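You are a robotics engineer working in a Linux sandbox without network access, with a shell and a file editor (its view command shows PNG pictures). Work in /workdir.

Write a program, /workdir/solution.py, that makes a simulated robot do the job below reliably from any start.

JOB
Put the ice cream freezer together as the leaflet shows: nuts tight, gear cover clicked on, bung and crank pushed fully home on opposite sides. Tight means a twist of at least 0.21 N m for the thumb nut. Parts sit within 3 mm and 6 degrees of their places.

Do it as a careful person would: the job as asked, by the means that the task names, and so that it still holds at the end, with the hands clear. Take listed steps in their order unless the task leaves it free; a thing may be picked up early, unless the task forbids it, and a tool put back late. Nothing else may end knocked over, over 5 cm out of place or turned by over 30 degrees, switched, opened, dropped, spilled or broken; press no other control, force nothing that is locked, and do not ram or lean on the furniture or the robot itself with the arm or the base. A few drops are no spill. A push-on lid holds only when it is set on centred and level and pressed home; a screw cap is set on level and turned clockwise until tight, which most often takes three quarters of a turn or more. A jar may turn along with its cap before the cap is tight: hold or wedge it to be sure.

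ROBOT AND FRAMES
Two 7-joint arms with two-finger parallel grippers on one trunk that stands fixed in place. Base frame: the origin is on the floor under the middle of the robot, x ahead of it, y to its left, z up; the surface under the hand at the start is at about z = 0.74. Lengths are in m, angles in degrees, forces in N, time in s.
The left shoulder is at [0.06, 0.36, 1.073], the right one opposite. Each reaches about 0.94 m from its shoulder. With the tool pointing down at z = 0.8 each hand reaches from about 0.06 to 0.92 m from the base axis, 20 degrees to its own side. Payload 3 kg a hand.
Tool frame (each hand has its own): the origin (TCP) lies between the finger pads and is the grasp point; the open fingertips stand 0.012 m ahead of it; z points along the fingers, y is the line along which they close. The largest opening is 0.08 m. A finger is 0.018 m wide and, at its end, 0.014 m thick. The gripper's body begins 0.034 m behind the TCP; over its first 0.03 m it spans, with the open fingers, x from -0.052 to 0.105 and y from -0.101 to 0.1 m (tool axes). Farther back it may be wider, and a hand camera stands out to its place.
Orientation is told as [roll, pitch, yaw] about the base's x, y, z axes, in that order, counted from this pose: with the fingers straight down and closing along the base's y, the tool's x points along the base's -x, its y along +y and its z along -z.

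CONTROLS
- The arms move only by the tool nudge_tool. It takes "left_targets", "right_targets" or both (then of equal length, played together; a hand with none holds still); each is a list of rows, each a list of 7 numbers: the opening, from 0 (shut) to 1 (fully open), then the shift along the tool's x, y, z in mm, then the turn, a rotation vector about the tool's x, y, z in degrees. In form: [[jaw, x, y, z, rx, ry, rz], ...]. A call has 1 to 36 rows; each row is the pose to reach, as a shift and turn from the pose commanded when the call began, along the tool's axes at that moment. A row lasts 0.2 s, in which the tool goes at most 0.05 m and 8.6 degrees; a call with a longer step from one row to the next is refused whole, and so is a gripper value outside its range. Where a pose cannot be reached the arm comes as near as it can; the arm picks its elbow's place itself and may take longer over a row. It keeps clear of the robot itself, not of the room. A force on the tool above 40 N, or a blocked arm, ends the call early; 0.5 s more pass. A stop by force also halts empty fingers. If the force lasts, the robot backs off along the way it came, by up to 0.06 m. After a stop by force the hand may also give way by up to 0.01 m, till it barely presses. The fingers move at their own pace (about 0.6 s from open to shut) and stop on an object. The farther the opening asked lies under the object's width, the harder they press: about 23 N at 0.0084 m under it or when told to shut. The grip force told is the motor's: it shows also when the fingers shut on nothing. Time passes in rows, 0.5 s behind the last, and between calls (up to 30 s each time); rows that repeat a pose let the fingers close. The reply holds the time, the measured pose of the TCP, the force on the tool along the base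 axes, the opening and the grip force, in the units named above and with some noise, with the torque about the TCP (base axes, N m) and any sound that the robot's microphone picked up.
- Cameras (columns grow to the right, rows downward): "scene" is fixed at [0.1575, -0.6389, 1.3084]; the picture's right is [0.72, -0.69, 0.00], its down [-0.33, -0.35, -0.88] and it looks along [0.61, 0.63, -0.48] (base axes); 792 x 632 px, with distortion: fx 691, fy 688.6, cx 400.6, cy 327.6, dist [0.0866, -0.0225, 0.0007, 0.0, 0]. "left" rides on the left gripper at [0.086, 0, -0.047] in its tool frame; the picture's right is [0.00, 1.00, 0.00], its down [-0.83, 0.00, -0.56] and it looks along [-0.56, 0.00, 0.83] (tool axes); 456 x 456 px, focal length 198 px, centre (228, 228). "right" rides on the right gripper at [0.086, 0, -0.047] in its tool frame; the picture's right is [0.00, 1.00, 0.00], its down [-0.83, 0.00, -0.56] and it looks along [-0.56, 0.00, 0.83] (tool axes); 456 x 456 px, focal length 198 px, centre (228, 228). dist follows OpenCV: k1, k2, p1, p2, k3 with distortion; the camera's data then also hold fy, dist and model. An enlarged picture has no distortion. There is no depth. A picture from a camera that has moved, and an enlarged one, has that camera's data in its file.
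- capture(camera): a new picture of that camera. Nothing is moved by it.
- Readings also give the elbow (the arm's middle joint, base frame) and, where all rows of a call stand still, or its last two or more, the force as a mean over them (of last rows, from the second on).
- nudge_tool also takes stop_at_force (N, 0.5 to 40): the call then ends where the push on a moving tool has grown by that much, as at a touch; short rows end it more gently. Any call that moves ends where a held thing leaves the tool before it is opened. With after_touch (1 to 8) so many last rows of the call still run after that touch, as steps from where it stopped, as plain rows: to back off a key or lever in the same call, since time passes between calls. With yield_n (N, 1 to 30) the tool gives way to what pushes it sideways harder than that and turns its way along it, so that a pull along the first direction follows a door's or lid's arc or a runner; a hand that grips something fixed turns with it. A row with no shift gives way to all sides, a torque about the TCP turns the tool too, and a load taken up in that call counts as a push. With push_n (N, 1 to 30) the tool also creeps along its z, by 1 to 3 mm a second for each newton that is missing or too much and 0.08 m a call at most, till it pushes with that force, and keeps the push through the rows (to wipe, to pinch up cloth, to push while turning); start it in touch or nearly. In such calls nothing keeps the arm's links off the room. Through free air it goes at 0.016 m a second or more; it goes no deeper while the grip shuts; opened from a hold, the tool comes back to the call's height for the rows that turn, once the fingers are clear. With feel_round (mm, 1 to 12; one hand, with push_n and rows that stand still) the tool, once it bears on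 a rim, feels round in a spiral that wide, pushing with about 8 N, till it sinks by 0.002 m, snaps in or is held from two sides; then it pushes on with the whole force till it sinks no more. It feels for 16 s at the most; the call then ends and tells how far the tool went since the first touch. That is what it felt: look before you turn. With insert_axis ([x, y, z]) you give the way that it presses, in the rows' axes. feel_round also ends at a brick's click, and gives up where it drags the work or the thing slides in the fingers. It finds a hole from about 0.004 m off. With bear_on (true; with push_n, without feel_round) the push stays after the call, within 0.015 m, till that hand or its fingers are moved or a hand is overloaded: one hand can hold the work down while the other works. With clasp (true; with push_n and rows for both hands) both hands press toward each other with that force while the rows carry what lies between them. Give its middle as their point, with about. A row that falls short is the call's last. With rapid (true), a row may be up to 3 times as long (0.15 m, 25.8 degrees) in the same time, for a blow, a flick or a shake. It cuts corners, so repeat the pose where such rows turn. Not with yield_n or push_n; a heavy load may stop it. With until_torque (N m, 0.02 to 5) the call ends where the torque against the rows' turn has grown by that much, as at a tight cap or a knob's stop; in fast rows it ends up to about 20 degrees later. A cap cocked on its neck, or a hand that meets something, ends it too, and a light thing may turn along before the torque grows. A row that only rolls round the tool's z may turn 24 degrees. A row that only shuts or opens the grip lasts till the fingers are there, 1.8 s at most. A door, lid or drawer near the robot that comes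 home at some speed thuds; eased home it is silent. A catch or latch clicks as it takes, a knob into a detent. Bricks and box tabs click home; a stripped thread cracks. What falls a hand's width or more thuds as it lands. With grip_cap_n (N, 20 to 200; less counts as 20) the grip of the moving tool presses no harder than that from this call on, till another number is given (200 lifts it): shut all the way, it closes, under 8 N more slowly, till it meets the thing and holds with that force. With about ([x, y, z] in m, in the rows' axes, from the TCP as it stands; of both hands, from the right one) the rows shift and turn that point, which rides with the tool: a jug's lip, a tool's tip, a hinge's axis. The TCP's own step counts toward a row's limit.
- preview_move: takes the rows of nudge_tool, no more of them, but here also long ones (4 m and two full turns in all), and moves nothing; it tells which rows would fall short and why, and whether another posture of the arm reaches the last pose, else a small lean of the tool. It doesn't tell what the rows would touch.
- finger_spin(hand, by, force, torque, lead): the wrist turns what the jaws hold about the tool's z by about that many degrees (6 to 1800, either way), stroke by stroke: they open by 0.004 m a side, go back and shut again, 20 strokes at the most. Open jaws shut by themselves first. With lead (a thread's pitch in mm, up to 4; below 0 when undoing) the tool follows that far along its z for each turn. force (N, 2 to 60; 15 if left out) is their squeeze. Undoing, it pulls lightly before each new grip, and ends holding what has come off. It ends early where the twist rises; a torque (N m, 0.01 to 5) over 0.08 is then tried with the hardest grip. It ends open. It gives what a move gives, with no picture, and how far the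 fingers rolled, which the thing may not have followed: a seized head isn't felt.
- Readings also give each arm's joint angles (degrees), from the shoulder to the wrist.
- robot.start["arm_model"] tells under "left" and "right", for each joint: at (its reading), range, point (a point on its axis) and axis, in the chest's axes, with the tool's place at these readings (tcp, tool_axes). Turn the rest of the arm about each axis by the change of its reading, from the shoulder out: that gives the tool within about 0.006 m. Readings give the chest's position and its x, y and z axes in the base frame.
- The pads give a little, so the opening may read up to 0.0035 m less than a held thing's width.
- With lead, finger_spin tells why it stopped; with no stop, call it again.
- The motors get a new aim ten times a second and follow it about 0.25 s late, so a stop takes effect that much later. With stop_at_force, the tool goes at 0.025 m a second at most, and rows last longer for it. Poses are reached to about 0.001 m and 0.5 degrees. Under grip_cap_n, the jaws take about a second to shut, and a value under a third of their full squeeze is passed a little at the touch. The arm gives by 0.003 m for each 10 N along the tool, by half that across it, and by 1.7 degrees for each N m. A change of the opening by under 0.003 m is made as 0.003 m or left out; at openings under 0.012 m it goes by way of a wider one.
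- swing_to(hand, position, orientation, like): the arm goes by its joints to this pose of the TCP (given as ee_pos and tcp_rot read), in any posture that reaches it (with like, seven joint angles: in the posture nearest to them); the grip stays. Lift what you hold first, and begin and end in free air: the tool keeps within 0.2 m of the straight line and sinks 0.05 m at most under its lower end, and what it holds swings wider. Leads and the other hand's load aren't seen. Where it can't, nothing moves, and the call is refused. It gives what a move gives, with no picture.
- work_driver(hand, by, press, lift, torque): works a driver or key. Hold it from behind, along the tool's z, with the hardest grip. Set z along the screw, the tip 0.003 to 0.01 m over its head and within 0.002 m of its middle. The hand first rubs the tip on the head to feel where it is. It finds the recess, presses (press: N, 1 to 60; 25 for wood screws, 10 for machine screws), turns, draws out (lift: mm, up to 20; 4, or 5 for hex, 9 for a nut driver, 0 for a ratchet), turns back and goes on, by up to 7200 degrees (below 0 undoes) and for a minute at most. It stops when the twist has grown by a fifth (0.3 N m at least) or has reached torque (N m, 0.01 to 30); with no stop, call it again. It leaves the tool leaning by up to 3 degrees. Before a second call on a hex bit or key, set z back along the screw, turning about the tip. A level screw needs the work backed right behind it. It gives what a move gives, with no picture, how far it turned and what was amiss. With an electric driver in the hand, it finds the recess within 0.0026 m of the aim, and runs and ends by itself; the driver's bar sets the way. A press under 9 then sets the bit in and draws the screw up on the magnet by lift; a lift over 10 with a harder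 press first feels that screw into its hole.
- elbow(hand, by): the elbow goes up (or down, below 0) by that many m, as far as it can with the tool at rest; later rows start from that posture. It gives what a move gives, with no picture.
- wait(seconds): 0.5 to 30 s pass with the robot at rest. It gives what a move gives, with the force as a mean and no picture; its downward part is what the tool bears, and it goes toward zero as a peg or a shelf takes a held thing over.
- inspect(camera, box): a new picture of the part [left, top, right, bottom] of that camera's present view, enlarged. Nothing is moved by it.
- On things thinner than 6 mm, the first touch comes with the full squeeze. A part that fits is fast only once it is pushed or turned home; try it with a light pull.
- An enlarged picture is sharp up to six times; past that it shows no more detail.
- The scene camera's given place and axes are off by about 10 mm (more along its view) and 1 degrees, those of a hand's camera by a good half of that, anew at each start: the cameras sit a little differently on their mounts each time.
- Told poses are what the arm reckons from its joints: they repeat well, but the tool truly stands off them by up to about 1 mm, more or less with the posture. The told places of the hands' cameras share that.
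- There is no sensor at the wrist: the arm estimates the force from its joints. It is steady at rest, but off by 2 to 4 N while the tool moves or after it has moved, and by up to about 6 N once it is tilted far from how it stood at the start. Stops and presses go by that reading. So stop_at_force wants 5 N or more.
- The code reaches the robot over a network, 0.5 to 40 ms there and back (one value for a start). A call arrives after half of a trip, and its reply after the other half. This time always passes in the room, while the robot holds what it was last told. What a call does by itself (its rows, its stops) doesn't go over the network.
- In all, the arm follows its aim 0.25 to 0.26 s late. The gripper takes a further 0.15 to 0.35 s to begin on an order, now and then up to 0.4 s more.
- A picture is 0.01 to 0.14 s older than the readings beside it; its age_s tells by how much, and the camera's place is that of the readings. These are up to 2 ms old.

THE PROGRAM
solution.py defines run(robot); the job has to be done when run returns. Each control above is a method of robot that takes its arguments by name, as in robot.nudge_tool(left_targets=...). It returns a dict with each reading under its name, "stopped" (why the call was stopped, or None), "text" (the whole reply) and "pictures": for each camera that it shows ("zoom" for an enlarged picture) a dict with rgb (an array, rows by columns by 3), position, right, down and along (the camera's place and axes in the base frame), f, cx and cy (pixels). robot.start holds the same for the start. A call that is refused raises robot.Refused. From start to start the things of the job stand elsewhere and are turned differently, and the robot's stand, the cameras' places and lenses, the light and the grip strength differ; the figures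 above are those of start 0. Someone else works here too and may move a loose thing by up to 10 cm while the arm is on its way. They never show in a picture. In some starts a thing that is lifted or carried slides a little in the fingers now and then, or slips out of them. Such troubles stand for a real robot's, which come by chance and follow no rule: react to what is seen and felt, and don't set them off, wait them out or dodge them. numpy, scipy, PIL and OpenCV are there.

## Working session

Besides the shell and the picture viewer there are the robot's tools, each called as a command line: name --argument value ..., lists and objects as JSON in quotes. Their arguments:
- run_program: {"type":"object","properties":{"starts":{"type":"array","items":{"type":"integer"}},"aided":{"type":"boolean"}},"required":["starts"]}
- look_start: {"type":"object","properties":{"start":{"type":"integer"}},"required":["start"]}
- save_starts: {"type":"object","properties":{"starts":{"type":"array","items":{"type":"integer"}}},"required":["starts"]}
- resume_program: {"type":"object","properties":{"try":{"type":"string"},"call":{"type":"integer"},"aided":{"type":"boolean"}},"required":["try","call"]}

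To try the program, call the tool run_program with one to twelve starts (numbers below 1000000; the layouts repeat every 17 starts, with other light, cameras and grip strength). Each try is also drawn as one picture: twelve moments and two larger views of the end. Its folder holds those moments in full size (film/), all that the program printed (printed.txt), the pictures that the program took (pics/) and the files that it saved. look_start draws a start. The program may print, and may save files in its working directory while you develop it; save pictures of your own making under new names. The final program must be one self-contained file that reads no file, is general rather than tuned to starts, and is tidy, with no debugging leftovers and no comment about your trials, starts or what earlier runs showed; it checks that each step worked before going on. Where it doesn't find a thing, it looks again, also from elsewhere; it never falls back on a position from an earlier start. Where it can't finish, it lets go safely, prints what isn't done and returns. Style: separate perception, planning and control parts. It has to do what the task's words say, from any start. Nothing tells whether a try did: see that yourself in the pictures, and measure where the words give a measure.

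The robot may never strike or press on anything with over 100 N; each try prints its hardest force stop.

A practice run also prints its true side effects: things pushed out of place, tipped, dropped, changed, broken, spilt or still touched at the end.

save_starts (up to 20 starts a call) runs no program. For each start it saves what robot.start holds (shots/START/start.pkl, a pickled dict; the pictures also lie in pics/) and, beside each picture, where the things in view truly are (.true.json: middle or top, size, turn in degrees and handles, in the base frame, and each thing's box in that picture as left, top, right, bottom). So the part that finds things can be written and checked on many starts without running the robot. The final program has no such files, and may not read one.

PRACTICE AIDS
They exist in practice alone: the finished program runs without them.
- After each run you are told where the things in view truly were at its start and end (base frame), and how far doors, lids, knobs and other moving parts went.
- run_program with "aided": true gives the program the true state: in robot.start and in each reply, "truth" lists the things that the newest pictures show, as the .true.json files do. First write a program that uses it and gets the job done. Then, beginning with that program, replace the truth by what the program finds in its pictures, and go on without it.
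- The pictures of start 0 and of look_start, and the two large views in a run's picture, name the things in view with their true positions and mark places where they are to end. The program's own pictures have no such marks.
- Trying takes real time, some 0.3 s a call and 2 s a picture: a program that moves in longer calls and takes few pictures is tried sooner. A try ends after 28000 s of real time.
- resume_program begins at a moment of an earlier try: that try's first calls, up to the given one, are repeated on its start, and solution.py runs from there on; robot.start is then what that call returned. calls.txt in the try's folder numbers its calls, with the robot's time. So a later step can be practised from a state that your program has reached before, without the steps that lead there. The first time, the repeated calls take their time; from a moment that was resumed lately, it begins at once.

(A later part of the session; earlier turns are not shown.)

```bash
cd /workdir/dev; cat p3_perception.py | sed -n 1,360p
```

```text
# ----------------------------------------------------------------------------
# Perception: finds the parts in the hand cameras' pictures by colour and edges
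# ----------------------------------------------------------------------------

SIDES = ("left", "right")
TABLE = 0.74
TABLE_AREA = (0.52, 1.10, -0.53, 0.73)
CAMERA = pose((0.086, 0, -0.047), np.c_[Y, unit((-0.827, 0, -0.562)), unit((-0.562, 0, 0.827))])
CAMERA_SIZE, CAMERA_FOCAL = 456, 198.0
MOUNT_SPREAD = np.array([5 * MM] * 3 + [0.01] * 3)
ARM_SPREAD = 0.4 * MM
CHANCE = 0.3
COLOURS = ("wood", "brass", "green", "red", "steel", "dark")


def spread(xy=0.0, z=0.0, tilt=0.0, yaw=0.0):
    """How far a pose may be off, given in mm and degrees."""
    return np.r_[np.broadcast_to(xy, 2) * MM, z * MM, np.radians(np.broadcast_to(tilt, 2)), np.radians(yaw)] + 1e-6


def lattice(one_way, other_way, reach):
    """Shifts along two directions, 2 mm apart."""
    ticks = np.arange(-reach, reach + MM, 2 * MM)
    return np.array([a * one_way + b * other_way for a in ticks for b in ticks])


def ramp(value, low, high):
    return np.clip((value - low) / (high - low), 0, 1)


@dataclass(eq=False)
class Thing:
    """A part and what is known of its place. It rests on its carrier: the table, a hand or a part.

    It looks the same after a turn by its period (0: any turn). Its mark is a patch of plain colour
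    to search for. It usually lies in its rest; after a fall it may lie turned by one of its tumbles.
    The edges of a landmark help to place its carrier.
    """

    name: str
    shape: Shape
    period: float = 0
    mark: tuple = (0, 0, 0)
    mark_radius: float = 0
    mark_colour: str = ""
    tumbles: tuple = ()
    rest: np.ndarray = field(default_factory=pose)
    landmark: bool = False
    carrier: object = None
    local: np.ndarray = None

    @property
    def known(self):
        return self.local is not None and getattr(self.carrier, "known", True)

    @property
    def pose(self):
        return self.local if self.carrier is None else self.carrier.pose @ self.local

    @property
    def position(self):
        return self.pose[:3, 3]

    @property
    def spot(self):
        """Where its mark is."""
        return apply(self.pose, np.array(self.mark) * MM)

    @property
    def outline(self):
        return apply(self.pose, np.vstack(self.shape.hulls()))

    @property
    def yaw(self):
        return heading(self.pose @ inverse(self.rest))

    @property
    def rests(self):
        corners = np.vstack(self.shape.hulls())
        return [self.rest] + [moved(turned, -apply(turned, corners)[:, 2].min() * Z) for turned in self.tumbles]

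    @property
    def tumbled(self):
        """Whether it lies loose, but not in its usual rest on the table."""
        base = self.pose @ inverse(self.rest)
        return self.carrier is None and (lean(base) > 4 or abs(base[2, 3] - TABLE) > 3 * MM)

    @property
    def holder(self):
        """The side of the hand that holds it, if any."""
        return getattr(self.carrier, "side", None)

    @property
    def kind(self):
        return self.name.split()[-1]

    def put(self, where, carrier=None):
        self.carrier = carrier
        self.local = where if carrier is None else inverse(carrier.pose) @ where

    def lying(self, x, y, yaw, rest=None):
        """Its pose on the table, with its mark at x, y."""
        rest = self.rest if rest is None else rest
        mark = apply(rest, np.array(self.mark) * MM)
        return flat(x, y, TABLE, yaw) @ shift(-mark[0], -mark[1]) @ rest


def make_things():
    def tipped(*angles, spins=(0,)):
        return tuple(turn(Y, angle) @ turn(Z, spin) for angle in angles for spin in spins)

    things = [
        Thing("tub", tub_shape(), 360, (0, 0, 120), 70, "wood"),
        Thing("frame", frame_shape(), 360, (0, 0, 12), 34, "green", tipped(176)),
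        Thing("cover", cover_shape(), 0, (0, 0, 22), 30, "green", tipped(128, 180)),
        Thing("crank", crank_shape(), 360, (60, 0, -72), 12, "red", (turn(X, -90),), shift(z=12 * MM) @ turn(X, 90)),
        Thing("block", block_shape(), 90, (0, 0, 21), 42, "wood"),
        Thing("dasher", dasher_shape(), 180, (0, 0, 66), 30, "wood", tipped(90, spins=range(0, 180, 30)), shift(z=4 * MM)),
        Thing("can", can_shape(), 0, (0, 0, 140), 40, "dark", tipped(90)),
        Thing("lid", lid_shape(), 0, (0, 0, 12), 46, "steel", tipped(155, 180)),
        Thing("gear", gear_shape(), 90, (0, 0, 8), 26, "brass", tipped(133, spins=(0, 45)) + tipped(180)),
        Thing("bung", bung_shape(), 360, (-4, 0, 16), 11, "wood", tipped(-90)),
        Thing("first nut", nut_shape(), 0, (0, 0, 13), 12, "brass", tipped(90, 180)),
        Thing("second nut", nut_shape(), 0, (0, 0, 13), 12, "brass", tipped(90, 180)),
    ]
    for name, side in (("first stud", 1), ("second stud", -1)):
        things.append(Thing(name, stud_shape(), landmark=True, carrier=things[0], local=shift(y=side * STUD_SPAN * MM)))
    return {thing.name: thing for thing in things}


@dataclass(eq=False)
class Stance:
    """Where the hands stood for some pictures, and how far the camera's arm was truly off."""

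    side: str
    tools: dict
    gaps: dict
    offset: np.ndarray = field(default_factory=lambda: np.zeros(3))


class View:
    """One picture, with its colour and edge maps."""

    def __init__(self, picture, stance):
        self.stance, self.side = stance, stance.side
        self.rgb = np.asarray(picture["rgb"])
        axes = Rotation.from_matrix(np.c_[picture["right"], picture["down"], picture["along"]]).as_matrix()
        self.told = pose(picture["position"], axes)
        self.focal, self.centre = picture["f"], np.array([picture["cx"], picture["cy"]]) - 0.5
        self.size = np.array(self.rgb.shape[1::-1])
        self.image = cv2.GaussianBlur(16 * np.sqrt(self.rgb.astype(np.float32) + 4), (0, 0), 0.8)
        self.noise = float(np.median(np.linalg.norm(self.image[::3, 2::3] - self.image[::3, :-2:3], axis=2))) / 2
        self.table_colour = None
        self._colours, self._edges, self._reduced = None, None, {}

    def reduced(self, factor):
        """The same picture with fewer pixels."""
        if factor <= 1:
            return self
        if factor not in self._reduced:
            size = self.size // factor
            rgb = cv2.resize(self.rgb[:size[1] * factor, :size[0] * factor], size, interpolation=cv2.INTER_AREA)
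            cx, cy = (self.centre + 0.5) / factor
            right, down, along, position = self.told[:3].T
            view = View(dict(rgb=rgb, right=right, down=down, along=along, position=position,
                             f=self.focal / factor, cx=cx, cy=cy), self.stance)
            view.table_colour, view.noise = self.table_colour, self.noise
            self._reduced[factor] = view
        return self._reduced[factor]

    def logs(self):
        """Red against green, blue against green, and brightness."""
        v = np.log(cv2.GaussianBlur(self.rgb.astype(np.float32), (0, 0), 0.7) + 6)
        return np.dstack([v[..., 0] - v[..., 1], v[..., 2] - v[..., 1], v.max(2)])

    def colour(self, name):
        if self._colours is None:
            logs = self.logs()
            a, b = logs[..., 0] - self.table_colour[0], logs[..., 1] - self.table_colour[1]
            bare = (abs(a) < 0.04) & (abs(b) < 0.04)
            light = logs[..., 2] - (np.median(logs[..., 2][bare]) if bare.mean() > 0.05 else self.table_colour[2])
            red = ramp(a + b, 0.3, 0.55)
            grey = ramp(a - b, 0.04, 0.1) * (1 - ramp(a - b, 0.3, 0.45)) * ramp(a, -0.04, 0.0)
            maps = {
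                "wood": ramp(a, 0.08, 0.16) * ramp(-b, 0.1, 0.2) * (1 - ramp(-a - b, 0.25, 0.45)) * (1 - red),
                "brass": ramp(a, -0.02, 0.06) * ramp(-b, 0.15, 0.3) * ramp(-a - b, 0.08, 0.22),
                "green": ramp(-a, 0.02, 0.12) * ramp(-b, 0.05, 0.13),
                "red": red,
                "steel": grey * ramp(light, -0.45, -0.15),
                "dark": grey * ramp(-light, 0.1, 0.45),
            }
            maps["brass"] = np.maximum(maps["brass"], 0.5 * ramp(self.rgb[..., :2].min(2), 235, 250))
            self._colours = {key: (255 * value).astype(np.uint8) for key, value in maps.items()}
        return self._colours[name]

    def edge_maps(self):
        """How strong an edge runs near each pixel, for eight directions of its normal."""
        if self._edges is None:
            gx, gy = (cv2.Sobel(self.image, cv2.CV_32F, i, 1 - i, scale=1 / 8) for i in (1, 0))
            xx, xy, yy = (gx * gx).sum(2), (gx * gy).sum(2), (gy * gy).sum(2)
            angles = np.arange(8) * np.pi / 8
            along = [np.sqrt(np.maximum(c * c * xx + 2 * c * s * xy + s * s * yy, 0))
                     for c, s in zip(np.cos(angles), np.sin(angles))]
            maps = [np.sqrt(ramp(along[k] - along[k - 4], 1.5 * self.noise, 1.5 * self.noise + 14)) for k in range(8)]
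            self._edges = np.array([cv2.GaussianBlur(255 * m, (0, 0), 1.2) for m in maps]).astype(np.uint8)
        return self._edges

    def pixels(self, local):
        return local[..., :2] / np.maximum(local[..., 2:], 1e-3) * self.focal + self.centre

    def inside(self, uv, margin=3):
        return ((uv >= margin) & (uv < self.size - 1 - margin)).all(-1)

    def lookup(self, uv):
        at = np.clip(np.rint(uv), 0, self.size - 1).astype(int)
        return at[..., 1], at[..., 0]


@dataclass
class Edges:
    """The edges of one part as measured in one picture."""

    thing: Thing
    view: View
    points: np.ndarray
    pixels: np.ndarray
    normals: np.ndarray
    found: np.ndarray
    scale: float


class Scene:
    """What is known of all parts and of the cameras' true places on the hands."""

    def __init__(self):
        self.things = make_things()
        self.mounts = {side: np.zeros(6) for side in SIDES}
        self.table_colours = {}

    def __getitem__(self, name):
        return self.things[name]

    def known(self, but=()):
        return [thing for thing in self.things.values() if thing.known and thing not in but]

    def pieces(self, thing):
        """The part and what it carries, each with its pose in the part's frame."""
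        carried = {other: other.local for other in self.things.values() if other.carrier is thing}
        return {thing: np.eye(4), **carried}

    def view(self, picture, stance):
        view = View(picture, stance)
        if view.side not in self.table_colours:
            grid = np.mgrid[0.55:0.9:0.005, -0.5:0.7:0.005].reshape(2, -1).T
            uv = self.project(view, np.c_[grid, np.full(len(grid), TABLE)])
            samples = view.logs()[view.lookup(uv[view.inside(uv) & (uv[:, 1] < 0.6 * view.size[1])])]
            self.table_colours[view.side] = np.median(samples, axis=0)
        view.table_colour = self.table_colours[view.side]
        return view

    def camera(self, view):
        return moved(view.told @ twist(self.mounts[view.side]), view.stance.offset)

    def project(self, view, points):
        return view.pixels(apply(inverse(self.camera(view)), points))

    def tool(self, view, side):
        tool = view.stance.tools[side]
        return moved(tool, view.stance.offset) if side == view.side else tool

    def pose_in(self, view, thing):
        return self.tool(view, thing.holder) @ thing.local if thing.holder else thing.pose

    def solids(self, view, but=()):
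        found = [(thing.shape, self.pose_in(view, thing)) for thing in self.known(but)]
        for side in SIDES:
            found.append((hand_shape(round(view.stance.gaps[side], 3), side != view.side), self.tool(view, side)))
        return found

    def visible(self, view, thing, where, points):
        """Which of the part's points show in the picture when it stands there."""
        eye, world = self.camera(view)[:3, 3], apply(where, points)
        seen = view.inside(self.project(view, world))
        pieces = self.pieces(thing)
        for shape, at in [(piece.shape, where @ local) for piece, local in pieces.items()] + self.solids(view, pieces):
            if seen.any():
                back = inverse(at)
                seen[seen] = ~shape.hides(apply(back, world[seen]), apply(back, eye))
        return seen

    def edge_points(self, view, thing, where):
        eye, found = self.camera(view)[:3, 3], []
        for piece, local in self.pieces(thing).items():
            if piece is thing or piece.landmark:
                points, tangents = piece.shape.edges(apply(inverse(where @ local), eye))
                found.append((apply(local, points), tangents @ local[:3, :3].T))
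        points, tangents = map(np.vstack, zip(*found))
        seen = self.visible(view, thing, where, points)
        return points[seen], tangents[seen]

    def face_points(self, view, thing, where):
        points, normals, colours = thing.shape.skin()
        toward = unit(apply(inverse(where), self.camera(view)[:3, 3]) - points)
        facing = np.random.RandomState(0).permutation(np.flatnonzero((toward * normals).sum(1) > 0.3))
        chosen = np.concatenate([facing[colours[facing] == name][:150] for name in COLOURS])
        chosen = chosen[self.visible(view, thing, where, points[chosen])]
        return points[chosen], colours[chosen]

    def normals(self, view, where, points, tangents):
        uv = self.project(view, apply(where, points))
        along = unit(self.project(view, apply(where, points + 0.1 * MM * tangents)) - uv)
        return uv, np.c_[-along[:, 1], along[:, 0]]

    def scale(self, view, point):
        """Pixels to the metre at that point."""
        return view.focal / max(apply(inverse(self.camera(view)), point)[2], 0.02)

    # Searching

    def seeds(self, thing, views, count, step=4 * MM):
        """The places on the table that best show the colour of the part's mark."""
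        x0, x1, y0, y1 = TABLE_AREA
        grid = np.moveaxis(np.mgrid[x0:x1:step, y0:y1:step], 0, -1)
        height = TABLE + apply(thing.rest, np.array(thing.mark) * MM)[2]
        points = np.dstack([grid, np.full(grid.shape[:2], height)])
        total, weight = np.zeros(grid.shape[:2]), np.zeros(grid.shape[:2])
        for view in views:
            covered = np.zeros(view.rgb.shape[:2], np.uint8)
            for shape, at in self.solids(view, but=[thing]):
                for corners in shape.hulls():
                    local = apply(inverse(self.camera(view)) @ at, corners)
                    if (local[:, 2] > 0.01).sum() > 2:
                        hull = cv2.convexHull(view.pixels(local[local[:, 2] > 0.01]).astype(np.int32))
                        cv2.fillConvexPoly(covered, hull, 1)
            uv = self.project(view, points)
            at = view.lookup(uv)
            usable = view.inside(uv) & (covered[at] == 0)
            total += usable * view.colour(thing.mark_colour)[at] / 255
            weight += usable
        evidence = total / (weight + 0.3)
        radius = thing.mark_radius * MM / step
        evidence = cv2.GaussianBlur(evidence, (0, 0), 0.6 * radius) - 0.5 * cv2.GaussianBlur(evidence, (0, 0), 1.6 * radius)
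        found = []
        while len(found) < count and evidence.max() > 0.05:
            at = np.unravel_index(evidence.argmax(), evidence.shape)
            found.append(grid[at])
            evidence[np.linalg.norm(grid - grid[at], axis=2) < max(thing.mark_radius, 18) * MM] = 0
        return found

    def suspects(self, thing, views, near):
        """The places where a lost part is likeliest to lie."""
        return sorted(self.seeds(thing, views, 3), key=lambda place: np.linalg.norm(place - near))[:2]

    def match(self, thing, views, where, offsets):
        """How well edges and colours fit the part there, for each of the shifts."""
        total, weight = np.zeros(len(offsets)), 0.0
        for view in views:
            view = view.reduced(round(self.scale(view, apply(where, thing.shape.ball()[0])) / 900))
```

```bash
cd /workdir/dev; cat p3_perception.py | sed -n 361,700p; cat p5_control.py
```

```text
            points, tangents = self.edge_points(view, thing, where)
            if len(points) < 12:
                continue
            normals = self.normals(view, where, points, tangents)[1]
            bins = np.rint(np.arctan2(normals[:, 1], normals[:, 0]) * 8 / np.pi).astype(int) % 8
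            rows, columns = view.lookup(self.project(view, apply(where, points) + offsets[:, None]))
            score = view.edge_maps()[bins, rows, columns].mean(1) / 255
            faces, colours = self.face_points(view, thing, where)
            rows, columns = view.lookup(self.project(view, apply(where, faces) + offsets[:, None]))
            for name in set(colours):
                chosen = colours == name
                score += 0.5 * view.colour(name)[rows[:, chosen], columns[:, chosen]].sum(1) / 255 / len(faces)
            share = len(points) * min(self.scale(view, where[:3, 3]), 1500)
            total, weight = total + share * score, weight + share
        return total / (weight + 1e-9)

    def best_near(self, thing, views, place, reach, yaws, rest=None):
        """The best place and yaw on the table for the part, with its mark within reach of that place."""
        ticks = np.linspace(-reach, reach, 2 * int(np.clip(reach / (2.5 * MM), 2, 16)) + 1)
        offsets = np.array([(x, y, 0) for x in ticks for y in ticks])
        scores = np.array([self.match(thing, views, thing.lying(*place, yaw, rest), offsets) for yaw in yaws])
        i, k = np.unravel_index(scores.argmax(), scores.shape)
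        return place + offsets[k, :2], yaws[i]

    def search_near(self, thing, views, place, reach=10 * MM, rest=None):
        period = thing.period if rest is None or abs(rest[2, 2]) > 0.99 else 360
        reach = max(0.5 * thing.mark_radius * MM, reach)
        place, yaw = self.best_near(thing, views, place, reach, np.arange(0, period or 1, 10), rest)
        place, yaw = self.best_near(thing, views, place, 6 * MM, yaw + np.arange(-6, 7, 2) if period else [0], rest)
        return thing.lying(*place, yaw, rest)

    def find(self, thing, views):
        """Searches the whole table for the part; tells whether it was found."""
        thing.put(None)
        best, best_score = None, 0.0
        for place in self.seeds(thing, views, 4):
            where = self.search_near(thing, self.best_views(views, np.r_[place, TABLE], 3), place)
            thing.put(where)
            self.fit({thing: self.on_table(thing)}, views, (3, 2, 1))
            if thing.name == "tub":
                self.count_staves(views)
                self.fit({thing: self.on_table(thing)}, views, (3, 2, 1))
            edges, colour = self.agreement(thing, views)
            if edges > 0.4 and colour > 0.4 and edges + 0.5 * colour > best_score:
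                best, best_score = thing.pose, edges + 0.5 * colour
            thing.put(None)
            if best_score > 1.1:
                break
        thing.put(best)
        return thing.known

    def count_staves(self, views):
        """Turns the tub by whole staves till its lugs and its spout fit best."""
        tub = self["tub"]
        turns = [tub.pose @ turn(Z, 22.5 * k) for k in range(16)]
        tub.put(max(turns, key=lambda where: self.match(tub, views, where, np.zeros((1, 3)))[0]))

    def find_dasher(self, views):
        """Looks for the dasher upright in its block."""
        dasher, block = self["dasher"], self["block"]
        dasher.put(None)
        if block.known:
            views = self.best_views(views, block.position + 0.1 * Z, 3)
            dasher.put(self.search_near(dasher, views, block.position[:2]), block)
            self.fit({dasher: spread(xy=1, yaw=10)}, views, (3, 2, 1))
            if self.agreement(dasher, views)[0] < 0.35:
                dasher.put(None)
        return dasher.known

    def identify(self, thing, views, place):
        """Finds out from close pictures whether and how the part lies near that place."""
        found = []
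        for rest in thing.rests:
            thing.put(self.search_near(thing, views, place, 0.5 * thing.shape.ball()[1], rest))
            self.fit({thing: spread(xy=10, z=6, tilt=8, yaw=15)}, views, (4, 3, 2, 1.5, 1, 0.7))
            hits, count = self.edge_hits(thing, views)
            sunk = ramp(TABLE - thing.outline[:, 2].min(), 2 * MM, 5 * MM)
            found.append(((1 - sunk) * hits - 0.55 * count, thing.pose))
        thing.put(max(found, key=lambda option: option[0])[1])
        if not thing.tumbled:
            thing.put(thing.lying(*thing.spot[:2], thing.yaw))
        if not self.shows(thing, views):
            thing.put(None)
        return thing.known

    def confirm(self, thing, views, reach=8 * MM, angle=12):
        """Measures a part on the table anew; tells whether it still lies about where it was."""
        before, rest = thing.pose, moved(thing.pose, -TABLE * Z)
        yaws = np.arange(-angle, angle + 1, 4) if thing.period or thing.tumbled else [0]
        place, yaw = self.best_near(thing, views, thing.spot[:2], reach, yaws, rest)
        thing.put(thing.lying(*place, yaw, rest), thing.carrier)
        self.fit({thing: self.on_table(thing)}, views, (4, 2.5, 1.5, 0.8), arm_spread=1e-6)
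        if not self.shows(thing, views):
            thing.put(before, thing.carrier)
            return False
        return True

    def track(self, thing, views, freedom, turns=(), offsets=np.zeros((1, 3)), enough=0.85):
        """Measures a part near its pose; tells whether it shows there.

        Where too few of its edges fit, the best of these other poses and shifts take over if they fit clearly better.
        """
        def refit(where):
            thing.put(where, thing.carrier)
            self.fit({thing: freedom}, views, (3, 2, 1, 0.6), arm_spread=1e-6)
            hits, count = self.edge_hits(thing, views)
            return hits - CHANCE * count, hits > enough * count > 0, thing.pose

        before = thing.pose
        support, sure, best = refit(before)
        if turns and not sure:
            support = 1.12 * max(support, 0) + 3
            scores = np.array([self.match(thing, views, where, offsets) for where in turns])
            for i in np.argsort(-scores.max(1))[:3]:
                other, sure, where = refit(moved(turns[i], offsets[scores[i].argmax()]))
                if other > support:
                    support, best = other, where
        thing.put(best, thing.carrier)
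        if not self.shows(thing, views):
            thing.put(before, thing.carrier)
            return False
        return True

    def track_tub(self, views, reach):
        """Measures the tub, which may have slid that far."""
        tub = self["tub"]
        tub.put(tub.lying(*tub.position[:2], tub.yaw))
        if not reach:
            return self.track(tub, views, spread(xy=1.5, z=1, tilt=0.3, yaw=0.7))
        turns = [tub.pose @ turn(Z, angle) for angle in np.linspace(-500, 500, 9) * reach]
        freedom = spread(xy=3, z=1, tilt=0.3, yaw=2)
        return self.track(tub, views, freedom, turns, lattice(X, Y, reach), 0.8) and self.agreement(tub, views)[0] > 0.58

    def track_load(self, thing, views):
        """Measures how a part sits between the fingers, where it may have slid or swung."""
        tool = thing.carrier.pose
        turns = [tool @ turn(Y, angle) @ thing.local for angle in range(-30, 31, 6)]
        freedom = spread(xy=(1.5, 0.5), z=1.0, tilt=(1.0, 3.0), yaw=2.0)
        return self.track(thing, views, freedom, turns, lattice(tool[:3, 0], tool[:3, 2], 12 * MM))

    def track_fitted(self, thing, views, way=None):
        """Measures a part on the tub: across its seat and, if its way in is given, along that."""
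        freedom = spread(xy=1.5, z=0.3, yaw=3 if thing.period else 0)
        if way is None:
            return self.track(thing, views, freedom)
        freedom[:3] += 2 * MM * abs(way)
        turns = [thing.pose @ turn(Z, angle) for angle in (range(-42, 45, 6) if 0 < thing.period < 360 else [0])]
        across = lattice(*np.linalg.svd([way])[2][1:], 2 * MM)
        return self.track(thing, views, freedom, turns, np.vstack([across + depth * MM * way for depth in np.arange(-30, 3, 1.5)]))

    def shows(self, thing, views):
        edges, colour = self.agreement(thing, views)
        return edges > 0.65 or (edges > 0.5 and colour > 0.3)

    def best_views(self, views, point, count):
        showing = [view for view in views if view.inside(self.project(view, point), 12)]
        return sorted(showing, key=lambda view: -self.scale(view, point))[:count]

    @staticmethod
    def on_table(thing):
        return spread(xy=10, yaw=15 if thing.period or thing.tumbled else 0)

    # Fitting

    def measure(self, view, thing, reach):
        """Finds the part's edges in the picture, at most this many mm from where they are expected."""
        where = self.pose_in(view, thing)
        points, tangents = self.edge_points(view, thing, where)
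        if len(points) < 6:
            return None
        uv, normals = self.normals(view, where, points, tangents)
        scale = self.scale(view, apply(where, points.mean(0)))
        span = int(max(2, reach * MM * scale)) + 1
        steps = np.arange(-span - 1, span + 2)
        profile = 0
        for aside in range(-2, 3):
            at = uv[:, None] + steps[None, :, None] * normals[:, None] + aside * normals[:, None, ::-1] * (1, -1)
            profile = profile + cv2.remap(view.image, at.astype(np.float32), None, cv2.INTER_LINEAR,
                                          borderMode=cv2.BORDER_REPLICATE) / 5
        slope, steps = np.linalg.norm(profile[:, 2:] - profile[:, :-2], axis=2) / 2, steps[2:-2]
        before, here, after = slope[:, :-2], slope[:, 1:-1], slope[:, 2:]
        peak = (here > before) & (here >= after) & (here > 0.7 + 1.5 * view.noise)
        merit = peak * np.sqrt(here) * np.exp(-0.5 * (steps / (0.6 * span)) ** 2)
        at = np.arange(len(points)), merit.argmax(1)
        fine = np.clip(0.5 * (before[at] - after[at]) / (before[at] - 2 * here[at] + after[at] - 1e-6), -0.5, 0.5)
        return Edges(thing, view, points, uv + (steps[at[1]] + fine)[:, None] * normals, normals, merit[at] > 0, scale)

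    def misses(self, edges):
        """How far the model's edges lie from the measured ones, in m."""
        world = apply(self.pose_in(edges.view, edges.thing), edges.points)
        return ((self.project(edges.view, world) - edges.pixels) * edges.normals).sum(1) / edges.scale

    def fit(self, spreads, views, reaches, calibrate=False, arm_spread=ARM_SPREAD):
        """Moves the parts, within their spreads, onto their edges in the pictures.

        A held part moves in its hand's frame. With calibrate, the cameras' mounts are fitted too.
        """
        things, stances = list(spreads), list(dict.fromkeys(view.stance for view in views))
        columns = {thing: 12 + 6 * i + np.arange(6) for i, thing in enumerate(things)}
        columns.update({stance: 12 + 6 * len(things) + 3 * i + np.arange(3) for i, stance in enumerate(stances)})
        columns.update({side: 6 * i + np.arange(6) for i, side in enumerate(SIDES)})
        mount_spread = MOUNT_SPREAD if calibrate else [1e-7] * 6
        prior = np.diag(np.concatenate([mount_spread, mount_spread, *spreads.values(), [arm_spread] * 3 * len(stances)]) ** -2.0)
        gone = np.concatenate([np.zeros(12 + 6 * len(things))] + [stance.offset for stance in stances])
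        for reach in reaches:
            measured = [edges for view in views for thing in things if (edges := self.measure(view, thing, reach))]
            for loosening in (3.0, 1.5, 1.0):
                weight, pull = prior.copy(), -prior @ gone
                for edges in measured:
                    used, jacobian = self.jacobian(edges, columns)
                    miss = self.misses(edges)
                    grain = max(0.15 * MM, 0.4 / edges.scale)
                    trust = edges.found / (1 + (miss / loosening / max(1.5 * grain, reach * MM / 3)) ** 2) ** 2
                    trust /= grain ** 2 * (2 + len(miss) / 30)
                    weight[np.ix_(used, used)] += jacobian.T @ (jacobian * trust[:, None])
                    pull[used] -= jacobian.T @ (trust * miss)
                step = np.linalg.solve(weight, pull)
                gone += step
                for side in SIDES:
                    self.mounts[side] = self.mounts[side] + calibrate * step[columns[side]]
                for stance in stances:
                    stance.offset = stance.offset + step[columns[stance]]
                for thing in things:
                    if thing.holder:
                        thing.local = twist(step[columns[thing]]) @ thing.local
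                    else:
                        at = pose(thing.position)
                        thing.put(at @ twist(step[columns[thing]]) @ inverse(at) @ thing.pose, thing.carrier)

    def jacobian(self, edges, columns):
        view, thing = edges.view, edges.thing
        camera, where = self.camera(view), self.pose_in(view, thing)
        world = apply(where, edges.points)
        local = apply(inverse(camera), world)
        across = np.c_[edges.normals, -(edges.normals * local[:, :2]).sum(1) / local[:, 2]]
        across *= view.focal / local[:, 2:] / edges.scale
        way = across @ camera[:3, :3].T
        pivot = self.tool(view, thing.holder) if thing.holder else pose(where[:3, 3])
        jacobian = np.c_[way @ pivot[:3, :3], np.cross(world - pivot[:3, 3], way) @ pivot[:3, :3],
                         -across, -np.cross(local, across), -way * (thing.holder != view.side)]
        return np.r_[columns[thing], columns[view.side], columns[view.stance]], jacobian

    def edge_hits(self, thing, views):
        """How many points of the part's edges the pictures bear out, and how many show; far ones count less."""
        hits = count = 0.0
        for view in views:
            if edges := self.measure(view, thing, 1.0):
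                near = abs(self.misses(edges)) < max(0.6 * MM, 0.9 / edges.scale)
                weight = min(edges.scale / 2000, 1)
                hits, count = hits + weight * (edges.found & near).sum(), count + weight * len(near)
        return hits, count

    def face_hits(self, thing, views):
        """The same for the colours of its faces."""
        hits = count = 0.0
        for view in views:
            where = self.pose_in(view, thing)
            faces, colours = self.face_points(view, thing, where)
            rows, columns = view.lookup(self.project(view, apply(where, faces)))
            weight = min(self.scale(view, apply(where, thing.shape.ball()[0])) / 2000, 1)
            hits += weight * sum(view.colour(name)[row, column] / 255 for name, row, column in zip(colours, rows, columns))
            count += weight * len(faces)
        return hits, count

    def agreement(self, thing, views):
        """The shares of the part's edges and of its faces that the pictures bear out."""
        return tuple(hits / (count + 2.5) for hits, count in (self.edge_hits(thing, views), self.face_hits(thing, views)))

    def align(self, things, views):
        """Shifts each stance till its pictures fit the parts best."""
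        offsets = lattice(X, Y, 10 * MM)
        for stance in dict.fromkeys(view.stance for view in views):
            own = [view for view in views if view.stance is stance]
            scores = sum(self.match(thing, own, thing.pose, offsets) for thing in things)
            stance.offset = stance.offset - offsets[scores.argmax()]

    def calibrate(self, things, views):
        """Learns where the cameras truly sit from parts seen in several stances; tells whether all pictures agree."""
        spreads = {thing: self.on_table(thing) for thing in things}
        for _ in range(3):
            self.align(things, views)
            self.fit(spreads, views, (3, 2, 1), arm_spread=5 * MM)
            self.fit(spreads, views, (2, 2, 2, 1, 1, 0.7), calibrate=True)
            counts = [np.sum([self.edge_hits(thing, [view]) for thing in things], axis=0) for view in views]
            if all(hits >= 0.58 * count for hits, count in counts):
                return True
        return False

    def find_tub(self, views):
        """Finds the tub and a first guess of the cameras' mounts; tells whether it was found."""
        tub = self["tub"]
        tub.put(None)
        for place in self.seeds(tub, views, 1):
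            showing = self.best_views(views, np.r_[place, TABLE + 0.12], 12)
            stances = {view.stance: [other for other in showing if other.stance is view.stance] for view in showing}
            poses = [self.search_near(tub, group[:1], place) for group in stances.values()]
            yaws = np.array([heading(where) for where in poses])
            agreeing = abs(wrap(yaws[:, None] - yaws)) < 10
            yaw = yaws[agreeing.sum(1).argmax()]
            places = np.array([self.best_near(tub, group[:1], place, 30 * MM, [yaw])[0] for group in stances.values()])
            tub.put(flat(*np.median(places, axis=0), TABLE, yaw))
            for stance, seen_at in zip(stances, places):
                stance.offset = np.r_[tub.position[:2] - seen_at, 0]
            spreads = {tub: self.on_table(tub)}
            self.fit(spreads, showing, (6, 4, 3, 2), arm_spread=10 * MM)
            self.count_staves(showing)
            self.fit(spreads, showing, (3, 2, 1), calibrate=True)
            if min(self.agreement(tub, showing)) < 0.4:
                tub.put(None)
        return tub.known


def box_round(points, margin=8 * MM):
    """The square of a hand camera's view that holds these points (in its frame); None if none shows."""
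    points = points[points[:, 2] > 0.03]
    uv = points[:, :2] / points[:, 2:] * CAMERA_FOCAL + CAMERA_SIZE / 2
    if not ((uv > 0) & (uv < CAMERA_SIZE)).all(1).any():
        return None
    low, high = np.clip(uv.min(0), 0, CAMERA_SIZE), np.clip(uv.max(0), 0, CAMERA_SIZE)
    half = int(np.clip((high - low).max() / 2 + CAMERA_FOCAL * margin / points[:, 2].mean(), CAMERA_SIZE / 12, CAMERA_SIZE / 2))
    middle = np.clip(np.rint((low + high) / 2), half, CAMERA_SIZE - half)
    return [*(middle - half), *(middle + half)]


# ----------------------------------------------------------------------------
# Control: moves the hands and takes pictures
# ----------------------------------------------------------------------------

class Trouble(Exception):
    """Something went otherwise than planned."""


class Rig:
    """The robot with its newest readings."""

    def __init__(self, robot):
        self.robot, self.reading = robot, robot.start
        self.hands = {side: Hand(self, side) for side in SIDES}
        self.clicks = 0

    def act(self, control, **arguments):
        """Runs a control; tells why it stopped early, if it did."""
        try:
            self.reading = getattr(self.robot, control)(**arguments)
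        except self.robot.Refused as refusal:
            raise Trouble(f"{control} was refused: {refusal}") from None
        self.clicks += sum("click" in line or "snap" in line for line in self.reading["text"].splitlines() if line.startswith("heard"))
        return self.reading["stopped"]

    def stance(self, side):
        return Stance(side, {key: hand.pose for key, hand in self.hands.items()},
                      {key: hand.gap for key, hand in self.hands.items()})

    def picture(self, side, box=None):
        if box is None:
            return self.robot.capture(camera=side)["pictures"][side]
        return self.robot.inspect(camera=side, box=[int(round(edge)) for edge in box])["pictures"]["zoom"]


class Hand:
    """One arm with its gripper."""

    def __init__(self, rig, side):
        self.rig, self.side = rig, side
        self.opening, self.held_width = FULL_GAP, 0.0

    def read(self, name):
        return self.rig.reading[f"{self.side}_{name}"]

    @property
    def pose(self):
        return tool_pose(self.read("ee_pos"), *self.read("tcp_rot")[::-1])

    @property
    def gap(self):
        return self.read("finger_gap")

    @property
    def slipped(self):
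        """Whether the jaws have shut where they held something."""
        return self.gap < self.held_width / 2

    @property
    def wound(self):
        """How far the wrist is turned about the tool's z from the middle of its range."""
        return (self.read("joint angles")[6] - ROLL_MIDDLE) * (1 if self.side == "right" else -1)

    def play(self, rows, **options):
        """Plays rows of shift (mm) and turn; tells why the call stopped, if it did."""
        targets = [[self.opening / FULL_GAP, *map(float, row)] for row in rows]
        stopped = self.rig.act("nudge_tool", **{f"{self.side}_targets": targets}, **options)
        if self.slipped:
            raise Trouble(f"the load slipped out of the {self.side} hand")
        return stopped

    def follow(self, poses, **options):
        while poses:
            steps = [inverse(self.pose) @ tool for tool in poses[:36]]
            steps = list(itertools.takewhile(lambda step: np.linalg.norm(rotation_of(step)) < 165, steps))
            if stopped := self.play([np.r_[step[:3, 3] / MM, rotation_of(step)] for step in steps], **options):
                return stopped
            distance, angle = apart(self.pose, poses[len(steps) - 1])
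            if distance > 0.015 or angle > 5:
                raise Trouble(f"the {self.side} arm fell short")
            poses = poses[len(steps):]
        return None

    def move(self, goal, step=0.02, angle=6.0, **options):
        return self.follow(sweep(self.pose, goal, step, angle), **options)

    def shift_by(self, offset, step=0.02, **options):
        return self.move(moved(self.pose, offset), step, **options)

    def set_jaws(self, opening):
        if (opening := min(opening, FULL_GAP)) != self.opening:
            self.opening, self.held_width = opening, 0.0
            self.play(np.zeros((2, 6)))

    def take_hold(self, width):
        """Shuts the jaws; tells whether they met something about that wide."""
        self.set_jaws(0.0)
        if max(width - 4.5 * MM, MM) < self.gap < width + 2.5 * MM:
            self.held_width = self.gap
        return self.held_width > 0

    def roll(self, degrees, opening, step=24.0, lead=0.0, **options):
        """Sets the jaws and turns the hand about its axis, going ahead by the lead for each turn."""
        self.opening, count = opening, max(int(np.ceil(abs(degrees) / step)), 1)
        angles = np.r_[0, 0, np.arange(1, count + 1) / count * degrees]
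        return self.play([(0, 0, lead / MM * angle / 360, 0, 0, angle) for angle in angles], **options)

    def stir(self, way, radius):
        """Pushes lightly along the way and circles once, so that the load drops into its hole."""
        across = radius * unit(np.cross(way, X + 2 * Y + 3 * Z))
        circle = [apply(turn(way, angle), across) for angle in range(0, 400, 24)]
        self.follow([moved(self.pose, 2.2 * MM * way + offset) for offset in [0, *circle, 0]])

    def press(self, point, way, force):
        """Presses on the point with the fingertips, along the way; tells whether the force was reached."""
        corners = np.array([(9, 0, 12), (-9, 0, 12)]) * MM @ self.pose[:3, :3].T
        touching = pose(point - max(corners, key=lambda corner: corner @ way), self.pose[:3, :3])
        self.move(moved(touching, -6 * MM * way), step=0.008)
        stopped = self.move(moved(touching, 0.06 * way), step=1.5 * MM, stop_at_force=force)
        self.shift_by(-0.02 * way, step=0.008)
        return bool(stopped)
```

```bash
cd /workdir/dev; cat harness.py; cat vw.py; cat ed.py; cat off.py; ls ../runs | tail -20; ls ../runs/036_start52 | head -80
```

```text
# ---- development harness (not part of the final program) ----
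import pickle, time, base64, traceback, re
class Tap:
    def __init__(s, robot, n0): s.r=robot; s.n=n0; s.start=robot.start; s.Refused=robot.Refused; s.truth={}; s.log=open('log.txt','w'); s.clock=0
    def __getattr__(s, name):
        def f(**k):
            t=time.time()
            try: r=getattr(s.r,name)(**k)
            finally: s.n+=1
            s.clock=r.get('clock',s.clock)
            for x in r.get('truth') or []: s.truth[x['name']+(str(sum('nut' in y['name'] and y['centre'][1]>x['centre'][1] for y in r['truth'])) if 'nut' in x['name'] else '')]=x
            if name not in('inspect','capture','preview_move'):
                h=k.get('hand') or ('left' if 'left_targets' in k else 'right'); rows=k.get(h+'_targets',[])
                rest=' | '.join(l for l in r['text'].split('\n') if l and not l.startswith(('left_','right_','chest','clock','left joints allow','right joints allow','stopped')))
                print(s.n,name,h,len(rows),np.round(rows[-1],1).tolist() if rows else '',{a:b for a,b in k.items() if 'targets' not in a},'->',r[h+'_ee_pos'],r[h+'_tcp_rot'],'F',r[h+'_contact_force'],'Tz',r[h+'_wrist_torque'][2],'gap',r[h+'_finger_gap'],round(r[h+'_grip_force']),'t',s.clock,(r['stopped'] or '').replace('; the commanded pose is now the measured one','').replace('the force on the tool changed by as much as was asked','FORCE'),rest,(lambda o:('OTHER',r[o+'_ee_pos'],r[o+'_contact_force']) if np.linalg.norm(r[o+'_contact_force'])>6 else '')('left' if h=='right' else 'right'),'%.1fs'%(time.time()-t),file=s.log,flush=True)
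            return r
        return f
JOB=None; SHOTS=[]
def say(*a): print('##',f'[{JOB.rig.robot.n}]',*a,file=JOB.rig.robot.log,flush=True)
def state_of(job):
    sc=job.scene; nm=lambda c: getattr(c,'side',None) or getattr(c,'name',None)
    return dict(things={n:(t.local,nm(t.carrier)) for n,t in sc.things.items()},mounts=sc.mounts,tc=sc.table_colours,op={s:h.opening for s,h in job.hands.items()},held={s:h.held_width for s,h in job.hands.items()},
        n=job.rig.robot.n,reading={k:v for k,v in job.rig.reading.items() if k not in('pictures',)},to_do=job.to_do,seen={t.name:p for t,p in job.last_seen.items()},picked={t.name:(p,nm(c)) for t,(p,c) in job.picked_from.items()},bracing=nm(job.bracing))
def checkpoint(name):
    pickle.dump(state_of(JOB),open(f'ck_{name}.pkl','wb')); say('checkpoint',name)
def restore(job,st):
    sc=job.scene; by=lambda c: job.hands.get(c) or sc.things.get(c)
    for n,(l,c) in st['things'].items(): sc[n].local=l; sc[n].carrier=by(c)
    sc.mounts=st['mounts']; sc.table_colours=st['tc']
    for s,h in job.hands.items(): h.opening=st['op'][s]; h.held_width=st.get('held',{}).get(s,0)
    sc['frame'].landmark='frame' not in st['to_do']; job.to_do=list(st.get('to_do',job.to_do)); job.last_seen={sc[n]:p if p.ndim==2 else pose(p) for n,p in st.get('seen',{}).items()}; job.picked_from={sc[n]:(p,by(c)) for n,(p,c) in st.get('picked',{}).items()}; job.bracing=by(st.get('bracing'))
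    if 'left_ee_pos' not in job.rig.reading: job.rig.reading=st['reading']
def fmt(T): return 'None' if T is None else '%s rot %s'%(np.round(T[:3,3]/MM,1),np.round(Rotation.from_matrix(T[:3,:3]).as_euler('xyz',degrees=True),1))
def overlay(sc,view,things,k=1):
    im=cv2.resize(view.rgb,None,fx=k,fy=k,interpolation=cv2.INTER_CUBIC).copy()
    for t in things:
        if not t.known: continue
        w=sc.pose_in(view,t); P=sc.edge_points(view,t,w)[0]
        for u in sc.project(view,apply(w,P)): cv2.circle(im,tuple(int(x) for x in ((u+.5)*k-.5)*16),14*k,(255,0,255),-1,cv2.LINE_AA,4)
    return im
NV=[0]
def dump(views,things,tag):
    for v in views:
        NV[0]+=1; im=overlay(JOB.scene,v,things); cv2.putText(im,f'{NV[0]} {tag}',(3,14),0,.5,(255,255,0),1)
        cv2.imwrite(f'v{NV[0]:03d}.jpg',im[...,::-1],[1,90])
_vi=View.__init__
def _init(s,p,st): _vi(s,p,st); s.picture=p
View.__init__=_init
def wrap_method(cls,name,before=None,after=None):
    raw=cls.__dict__[name]; static=isinstance(raw,staticmethod); f=raw.__func__ if static else raw
    def g(*a,**k):
        if before: before(*a,**k)
        r=f(*a,**k)
        if after: after(r,*a,**k)
        return r
    setattr(cls,name,staticmethod(g) if static else g)
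LAST=[None]
wrap_method(Scene,'agreement',after=lambda r,*a:LAST.__setitem__(0,r))
def _shown(r,s,thing,views):
    print('#  agree',thing.name,np.round(LAST[0],2),'' if r else 'NO',getattr(thing.carrier,'side',None) or getattr(thing.carrier,'name',''),fmt(thing.local),'v%d'%(NV[0]+1),file=JOB.rig.robot.log,flush=True); dump(views[-3:],[thing],thing.name)
wrap_method(Scene,'shows',after=_shown)
def _found(r,s,thing,views):
    say('find',thing.name,len(views),fmt(thing.local),np.round(s.agreement(thing,views),2) if r else '')
    if JOB.last_seen: dump(views[-2:],[thing],'find '+thing.name)
wrap_method(Scene,'find',after=_found)
def truth(*names):
    for k,t in JOB.rig.robot.truth.items():
        if any(n in k for n in names): say('TRUTH',k,t['centre'],t['yaw'],t['tilt'],t['foot_top_z'])
def _trouble(s,*a):
    Exception.__init__(s,*a); say('TROUBLE',*a,[f'{f.name}' for f in traceback.extract_stack()[:-1] if f.name not in('g','<module>','run','experiment','build','persist')][-5:]); print(JOB.rig.robot.n,JOB.to_do[:1],*a)
Trouble.__init__=_trouble
wrap_method(Assembly,'fit',before=lambda s,t:(checkpoint(t.name.replace(' ','')+'_%d'%s.rig.robot.n)),after=lambda r,s,t:(say('DONE',t.name,fmt(t.local),'short %.1f'%(s.short(t)/MM),'clicks',s.rig.clicks),truth('tub',t.kind)))
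wrap_method(Worker,'recover',before=lambda s:checkpoint('recover_%d'%s.rig.robot.n))
wrap_method(Worker,'grip',before=lambda s,h,t,g:say('grip',t.name,h.side,fmt(t.pose@g.tool)))
wrap_method(Worker,'set_down',before=lambda s,h,w,c=None:say('set_down',s.load_of(h).name,fmt(w)))
wrap_method(Worker,'let_go',before=lambda s,h,o,c=None,*a,**k:c and say('release',s.load_of(h).name,fmt(inverse(s.seat_of(s.load_of(h)))@s.load_of(h).pose)))
wrap_method(Hand,'stir',before=lambda h,w,r:say('FEEL',JOB.load_of(h).name,fmt(inverse(JOB.seat_of(JOB.load_of(h)))@JOB.load_of(h).pose)))
wrap_method(Assembly,'holds_fast',after=lambda r,h:say('holds_fast',r))
def _ident(r,s,thing,views,place):
    say('identify',thing.name,np.round(place/MM),fmt(thing.local),'tumbled' if r and thing.tumbled else '')
    keep(f'id_{JOB.rig.robot.n}',views,thing=thing.name,place=place)
def keep(name,views,**k):
    pickle.dump(dict(state=state_of(JOB),views=[({a:b for a,b in v.picture.items()},v.stance.side,v.stance.tools,v.stance.gaps,id(v.stance)) for v in views],**k),open(f'views_{name}.pkl','wb'))
wrap_method(Scene,'identify',after=_ident)
wrap_method(Scene,'suspects',after=lambda r,s,t,v,near:(say('suspects',t.name,np.round(np.array(r)/MM).tolist(),'near',np.round(near/MM)),keep(f'su_{JOB.rig.robot.n}',v,thing=t.name,near=near)))
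wrap_method(Worker,'take_over',before=lambda s,g,t,c:say('take_over',t.name,g.side,'A',fmt(c.giver.goal@c.giver.grasp.tool@DOWN),'B',fmt(c.giver.goal@c.grasp.tool@DOWN)))
def run(robot):
    global JOB
    np.set_printoptions(suppress=True,linewidth=200)
    st=pickle.loads(base64.b64decode(STATE)) if STATE else None
    JOB=Assembly(Tap(robot,st['n'] if st else 0)); t=time.time()
    if st:
        restore(JOB,st); d=[np.linalg.norm(np.subtract(JOB.rig.reading[h+'_ee_pos'],st['reading'][h+'_ee_pos'])) for h in SIDES]
        say('replay off by',np.round(np.array(d)/MM,1))
        if max(d)>.006 and not globals().get('LOOSE'): print('DIVERGED'); return
    try: experiment(JOB); print('ALL DONE')
    except Exception as e: print('STOP',JOB.rig.robot.n,repr(e),[f'{f.name}:{f.lineno}' for f in traceback.extract_tb(e.__traceback__)][2:]); say(traceback.format_exc())
    finally:
        if not JOB.to_do or st is None: JOB.withdraw()
    say('real s',round(time.time()-t))
def go_on(j,tries=8):
    while j.to_do:
        j.rig.clicks=0; j.persist(j.fit,j.scene[j.to_do[0]],tries=tries); j.to_do.pop(0)
import sys; sys.path.insert(0,'/workdir/dev')
# offline access to saved views
exec(open('load.py').read())
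import pickle,sys,types,time
np.set_printoptions(suppress=True,linewidth=200)
def fmt(T): return 'None' if T is None else '%s rot %s'%(np.round(T[:3,3]/MM,1),np.round(Rotation.from_matrix(T[:3,:3]).as_euler('xyz',degrees=True),1))
def load_views(path):
    d=pickle.load(open(path if path.startswith('/') else '../runs/'+path,'rb')); st=d['state']; sc=Scene()
    hands={s:types.SimpleNamespace(side=s,pose=tool_pose(st['reading'][s+'_ee_pos'],*st['reading'][s+'_tcp_rot'][::-1])) for s in SIDES}
    for n,(l,c) in st['things'].items(): sc[n].local=l; sc[n].carrier=hands.get(c) or sc.things.get(c)
    sc.mounts=st['mounts']; sc.table_colours=st['tc']; stances={}; views=[]
    for pic,side,tools,gaps,key in d['views']:
        views.append(sc.view(pic,stances.setdefault(key,Stance(side,tools,gaps))))
    return sc,views,d
def overlay(sc,view,things,k=1):
    im=cv2.resize(view.rgb,None,fx=k,fy=k,interpolation=cv2.INTER_CUBIC).copy()
    for t in things:
        if not t.known: continue
        w=sc.pose_in(view,t); P=sc.edge_points(view,t,w)[0]
        for u in sc.project(view,apply(w,P)): cv2.circle(im,tuple(int(x) for x in ((u+.5)*k-.5)*16),14*k,(255,0,255),-1,cv2.LINE_AA,4)
    return im
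def sheet(ims,cols=4,size=400,path='/tmp/a.png'):
    from mont import mont; from PIL import Image
    mont([Image.fromarray(i) for i in ims],path,min(cols,len(ims)),size)
def ring_map(sc,views,wheres,rs,zs):
    out=np.zeros((len(zs),len(rs))); a=np.arange(90)*2*np.pi/90; c,s=np.cos(a),np.sin(a)
    for v,w in zip(views,wheres):
        gx,gy=(cv2.Sobel(v.image,cv2.CV_32F,i,1-i,scale=1/8) for i in (1,0))
        for i,z in enumerate(zs):
            P=np.stack([rs[:,None]*c,rs[:,None]*s,0*rs[:,None]*c+z],-1)*MM; T=np.broadcast_to(np.stack([-s,c,0*a],-1),P.shape)
            uv,n=sc.normals(v,w,P.reshape(-1,3),T.reshape(-1,3)); m=uv.reshape(len(rs),90,2).astype(np.float32); n=n.reshape(len(rs),90,2)
            X_,Y_=(cv2.remap(g,m,None,cv2.INTER_LINEAR) for g in (gx,gy))
            al=np.linalg.norm(X_*n[...,:1]+Y_*n[...,1:],axis=-1); ac=np.linalg.norm(X_*n[...,1:]-Y_*n[...,:1],axis=-1)
            out[i]+=np.sqrt(np.maximum(al-ac,0)).mean(1)/len(views)
    return out
def peaks(M,rs,zs,n=12):
    from scipy.ndimage import maximum_filter
    ii=np.argwhere((M==maximum_filter(M,size=(9,7)))); ii=sorted(ii,key=lambda p:-M[tuple(p)])[:n]
    return [(round(float(rs[j]),1),round(float(zs[i]),1),round(float(M[i,j]),2)) for i,j in ii]
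def sub(f,a,b,n=1):
    s=open(f).read(); assert s.count(a)==n,(f,s.count(a),a[:60]); open(f,'w').write(s.replace(a,b))
def between(f,a,b,new):
    s=open(f).read(); assert s.count(a)==1,(f,s.count(a),a); i=s.index(a); j=s.index(b,i+len(a)) if b else len(s); open(f,'w').write(s[:i]+new+s[j:])
P1,P2,P3,P4,P5,P6,P7=sorted(__import__('glob').glob('p[1-7]_*.py'))
exec(open('load.py').read())
import pickle,time
np.set_printoptions(suppress=True,linewidth=200)
def fmt(T): return '%s rot %s'%(np.round(T[:3,3]/MM,1),np.round(Rotation.from_matrix(T[:3,:3]).as_euler('xyz',degrees=True),1))
class R:
    Refused=Exception
def job_from(path):
    st=pickle.load(open(path,'rb')); r=R(); r.start=dict(st['reading'])
    job=(globals().get('Assembly') or Worker)(r); sc=job.scene
    for n,(l,c) in st['things'].items(): sc[n].local=l; sc[n].carrier=job.hands.get(c) or sc.things.get(c)
    sc.mounts=st['mounts']; sc.table_colours=st['tc']
    for s,h in job.hands.items(): h.opening=st['op'][s]
    sc['frame'].landmark='frame' not in st.get('to_do',['frame']); job.to_do=list(st.get('to_do',[]))
    return job
031_start38
031_start39
031_start42
032_start43
032_start44
032_start47
032_start50
033_start44
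033_start50
033_start51
033_start52
033_start53
033_start54
033_start55
033_start56
034_start52
035_start52
036_start52
037_start52
038_start51
calls.txt
ck_firstnut_256.pkl
ck_firstnut_392.pkl
ck_firstnut_398.pkl
ck_recover_252.pkl
ck_recover_388.pkl
ck_recover_395.pkl
film
film.png
log.txt
pics
printed.txt
solution.py
v001.jpg
v002.jpg
v003.jpg
v004.jpg
v005.jpg
v006.jpg
v007.jpg
v008.jpg
v009.jpg
v010.jpg
v011.jpg
v012.jpg
v013.jpg
v014.jpg
v015.jpg
v016.jpg
v017.jpg
v018.jpg
v019.jpg
v020.jpg
v021.jpg
v022.jpg
v023.jpg
v024.jpg
v025.jpg
v026.jpg
v027.jpg
v028.jpg
v029.jpg
v030.jpg
v031.jpg
v032.jpg
v033.jpg
v034.jpg
v035.jpg
views_id_265.pkl
views_su_260.pkl
```

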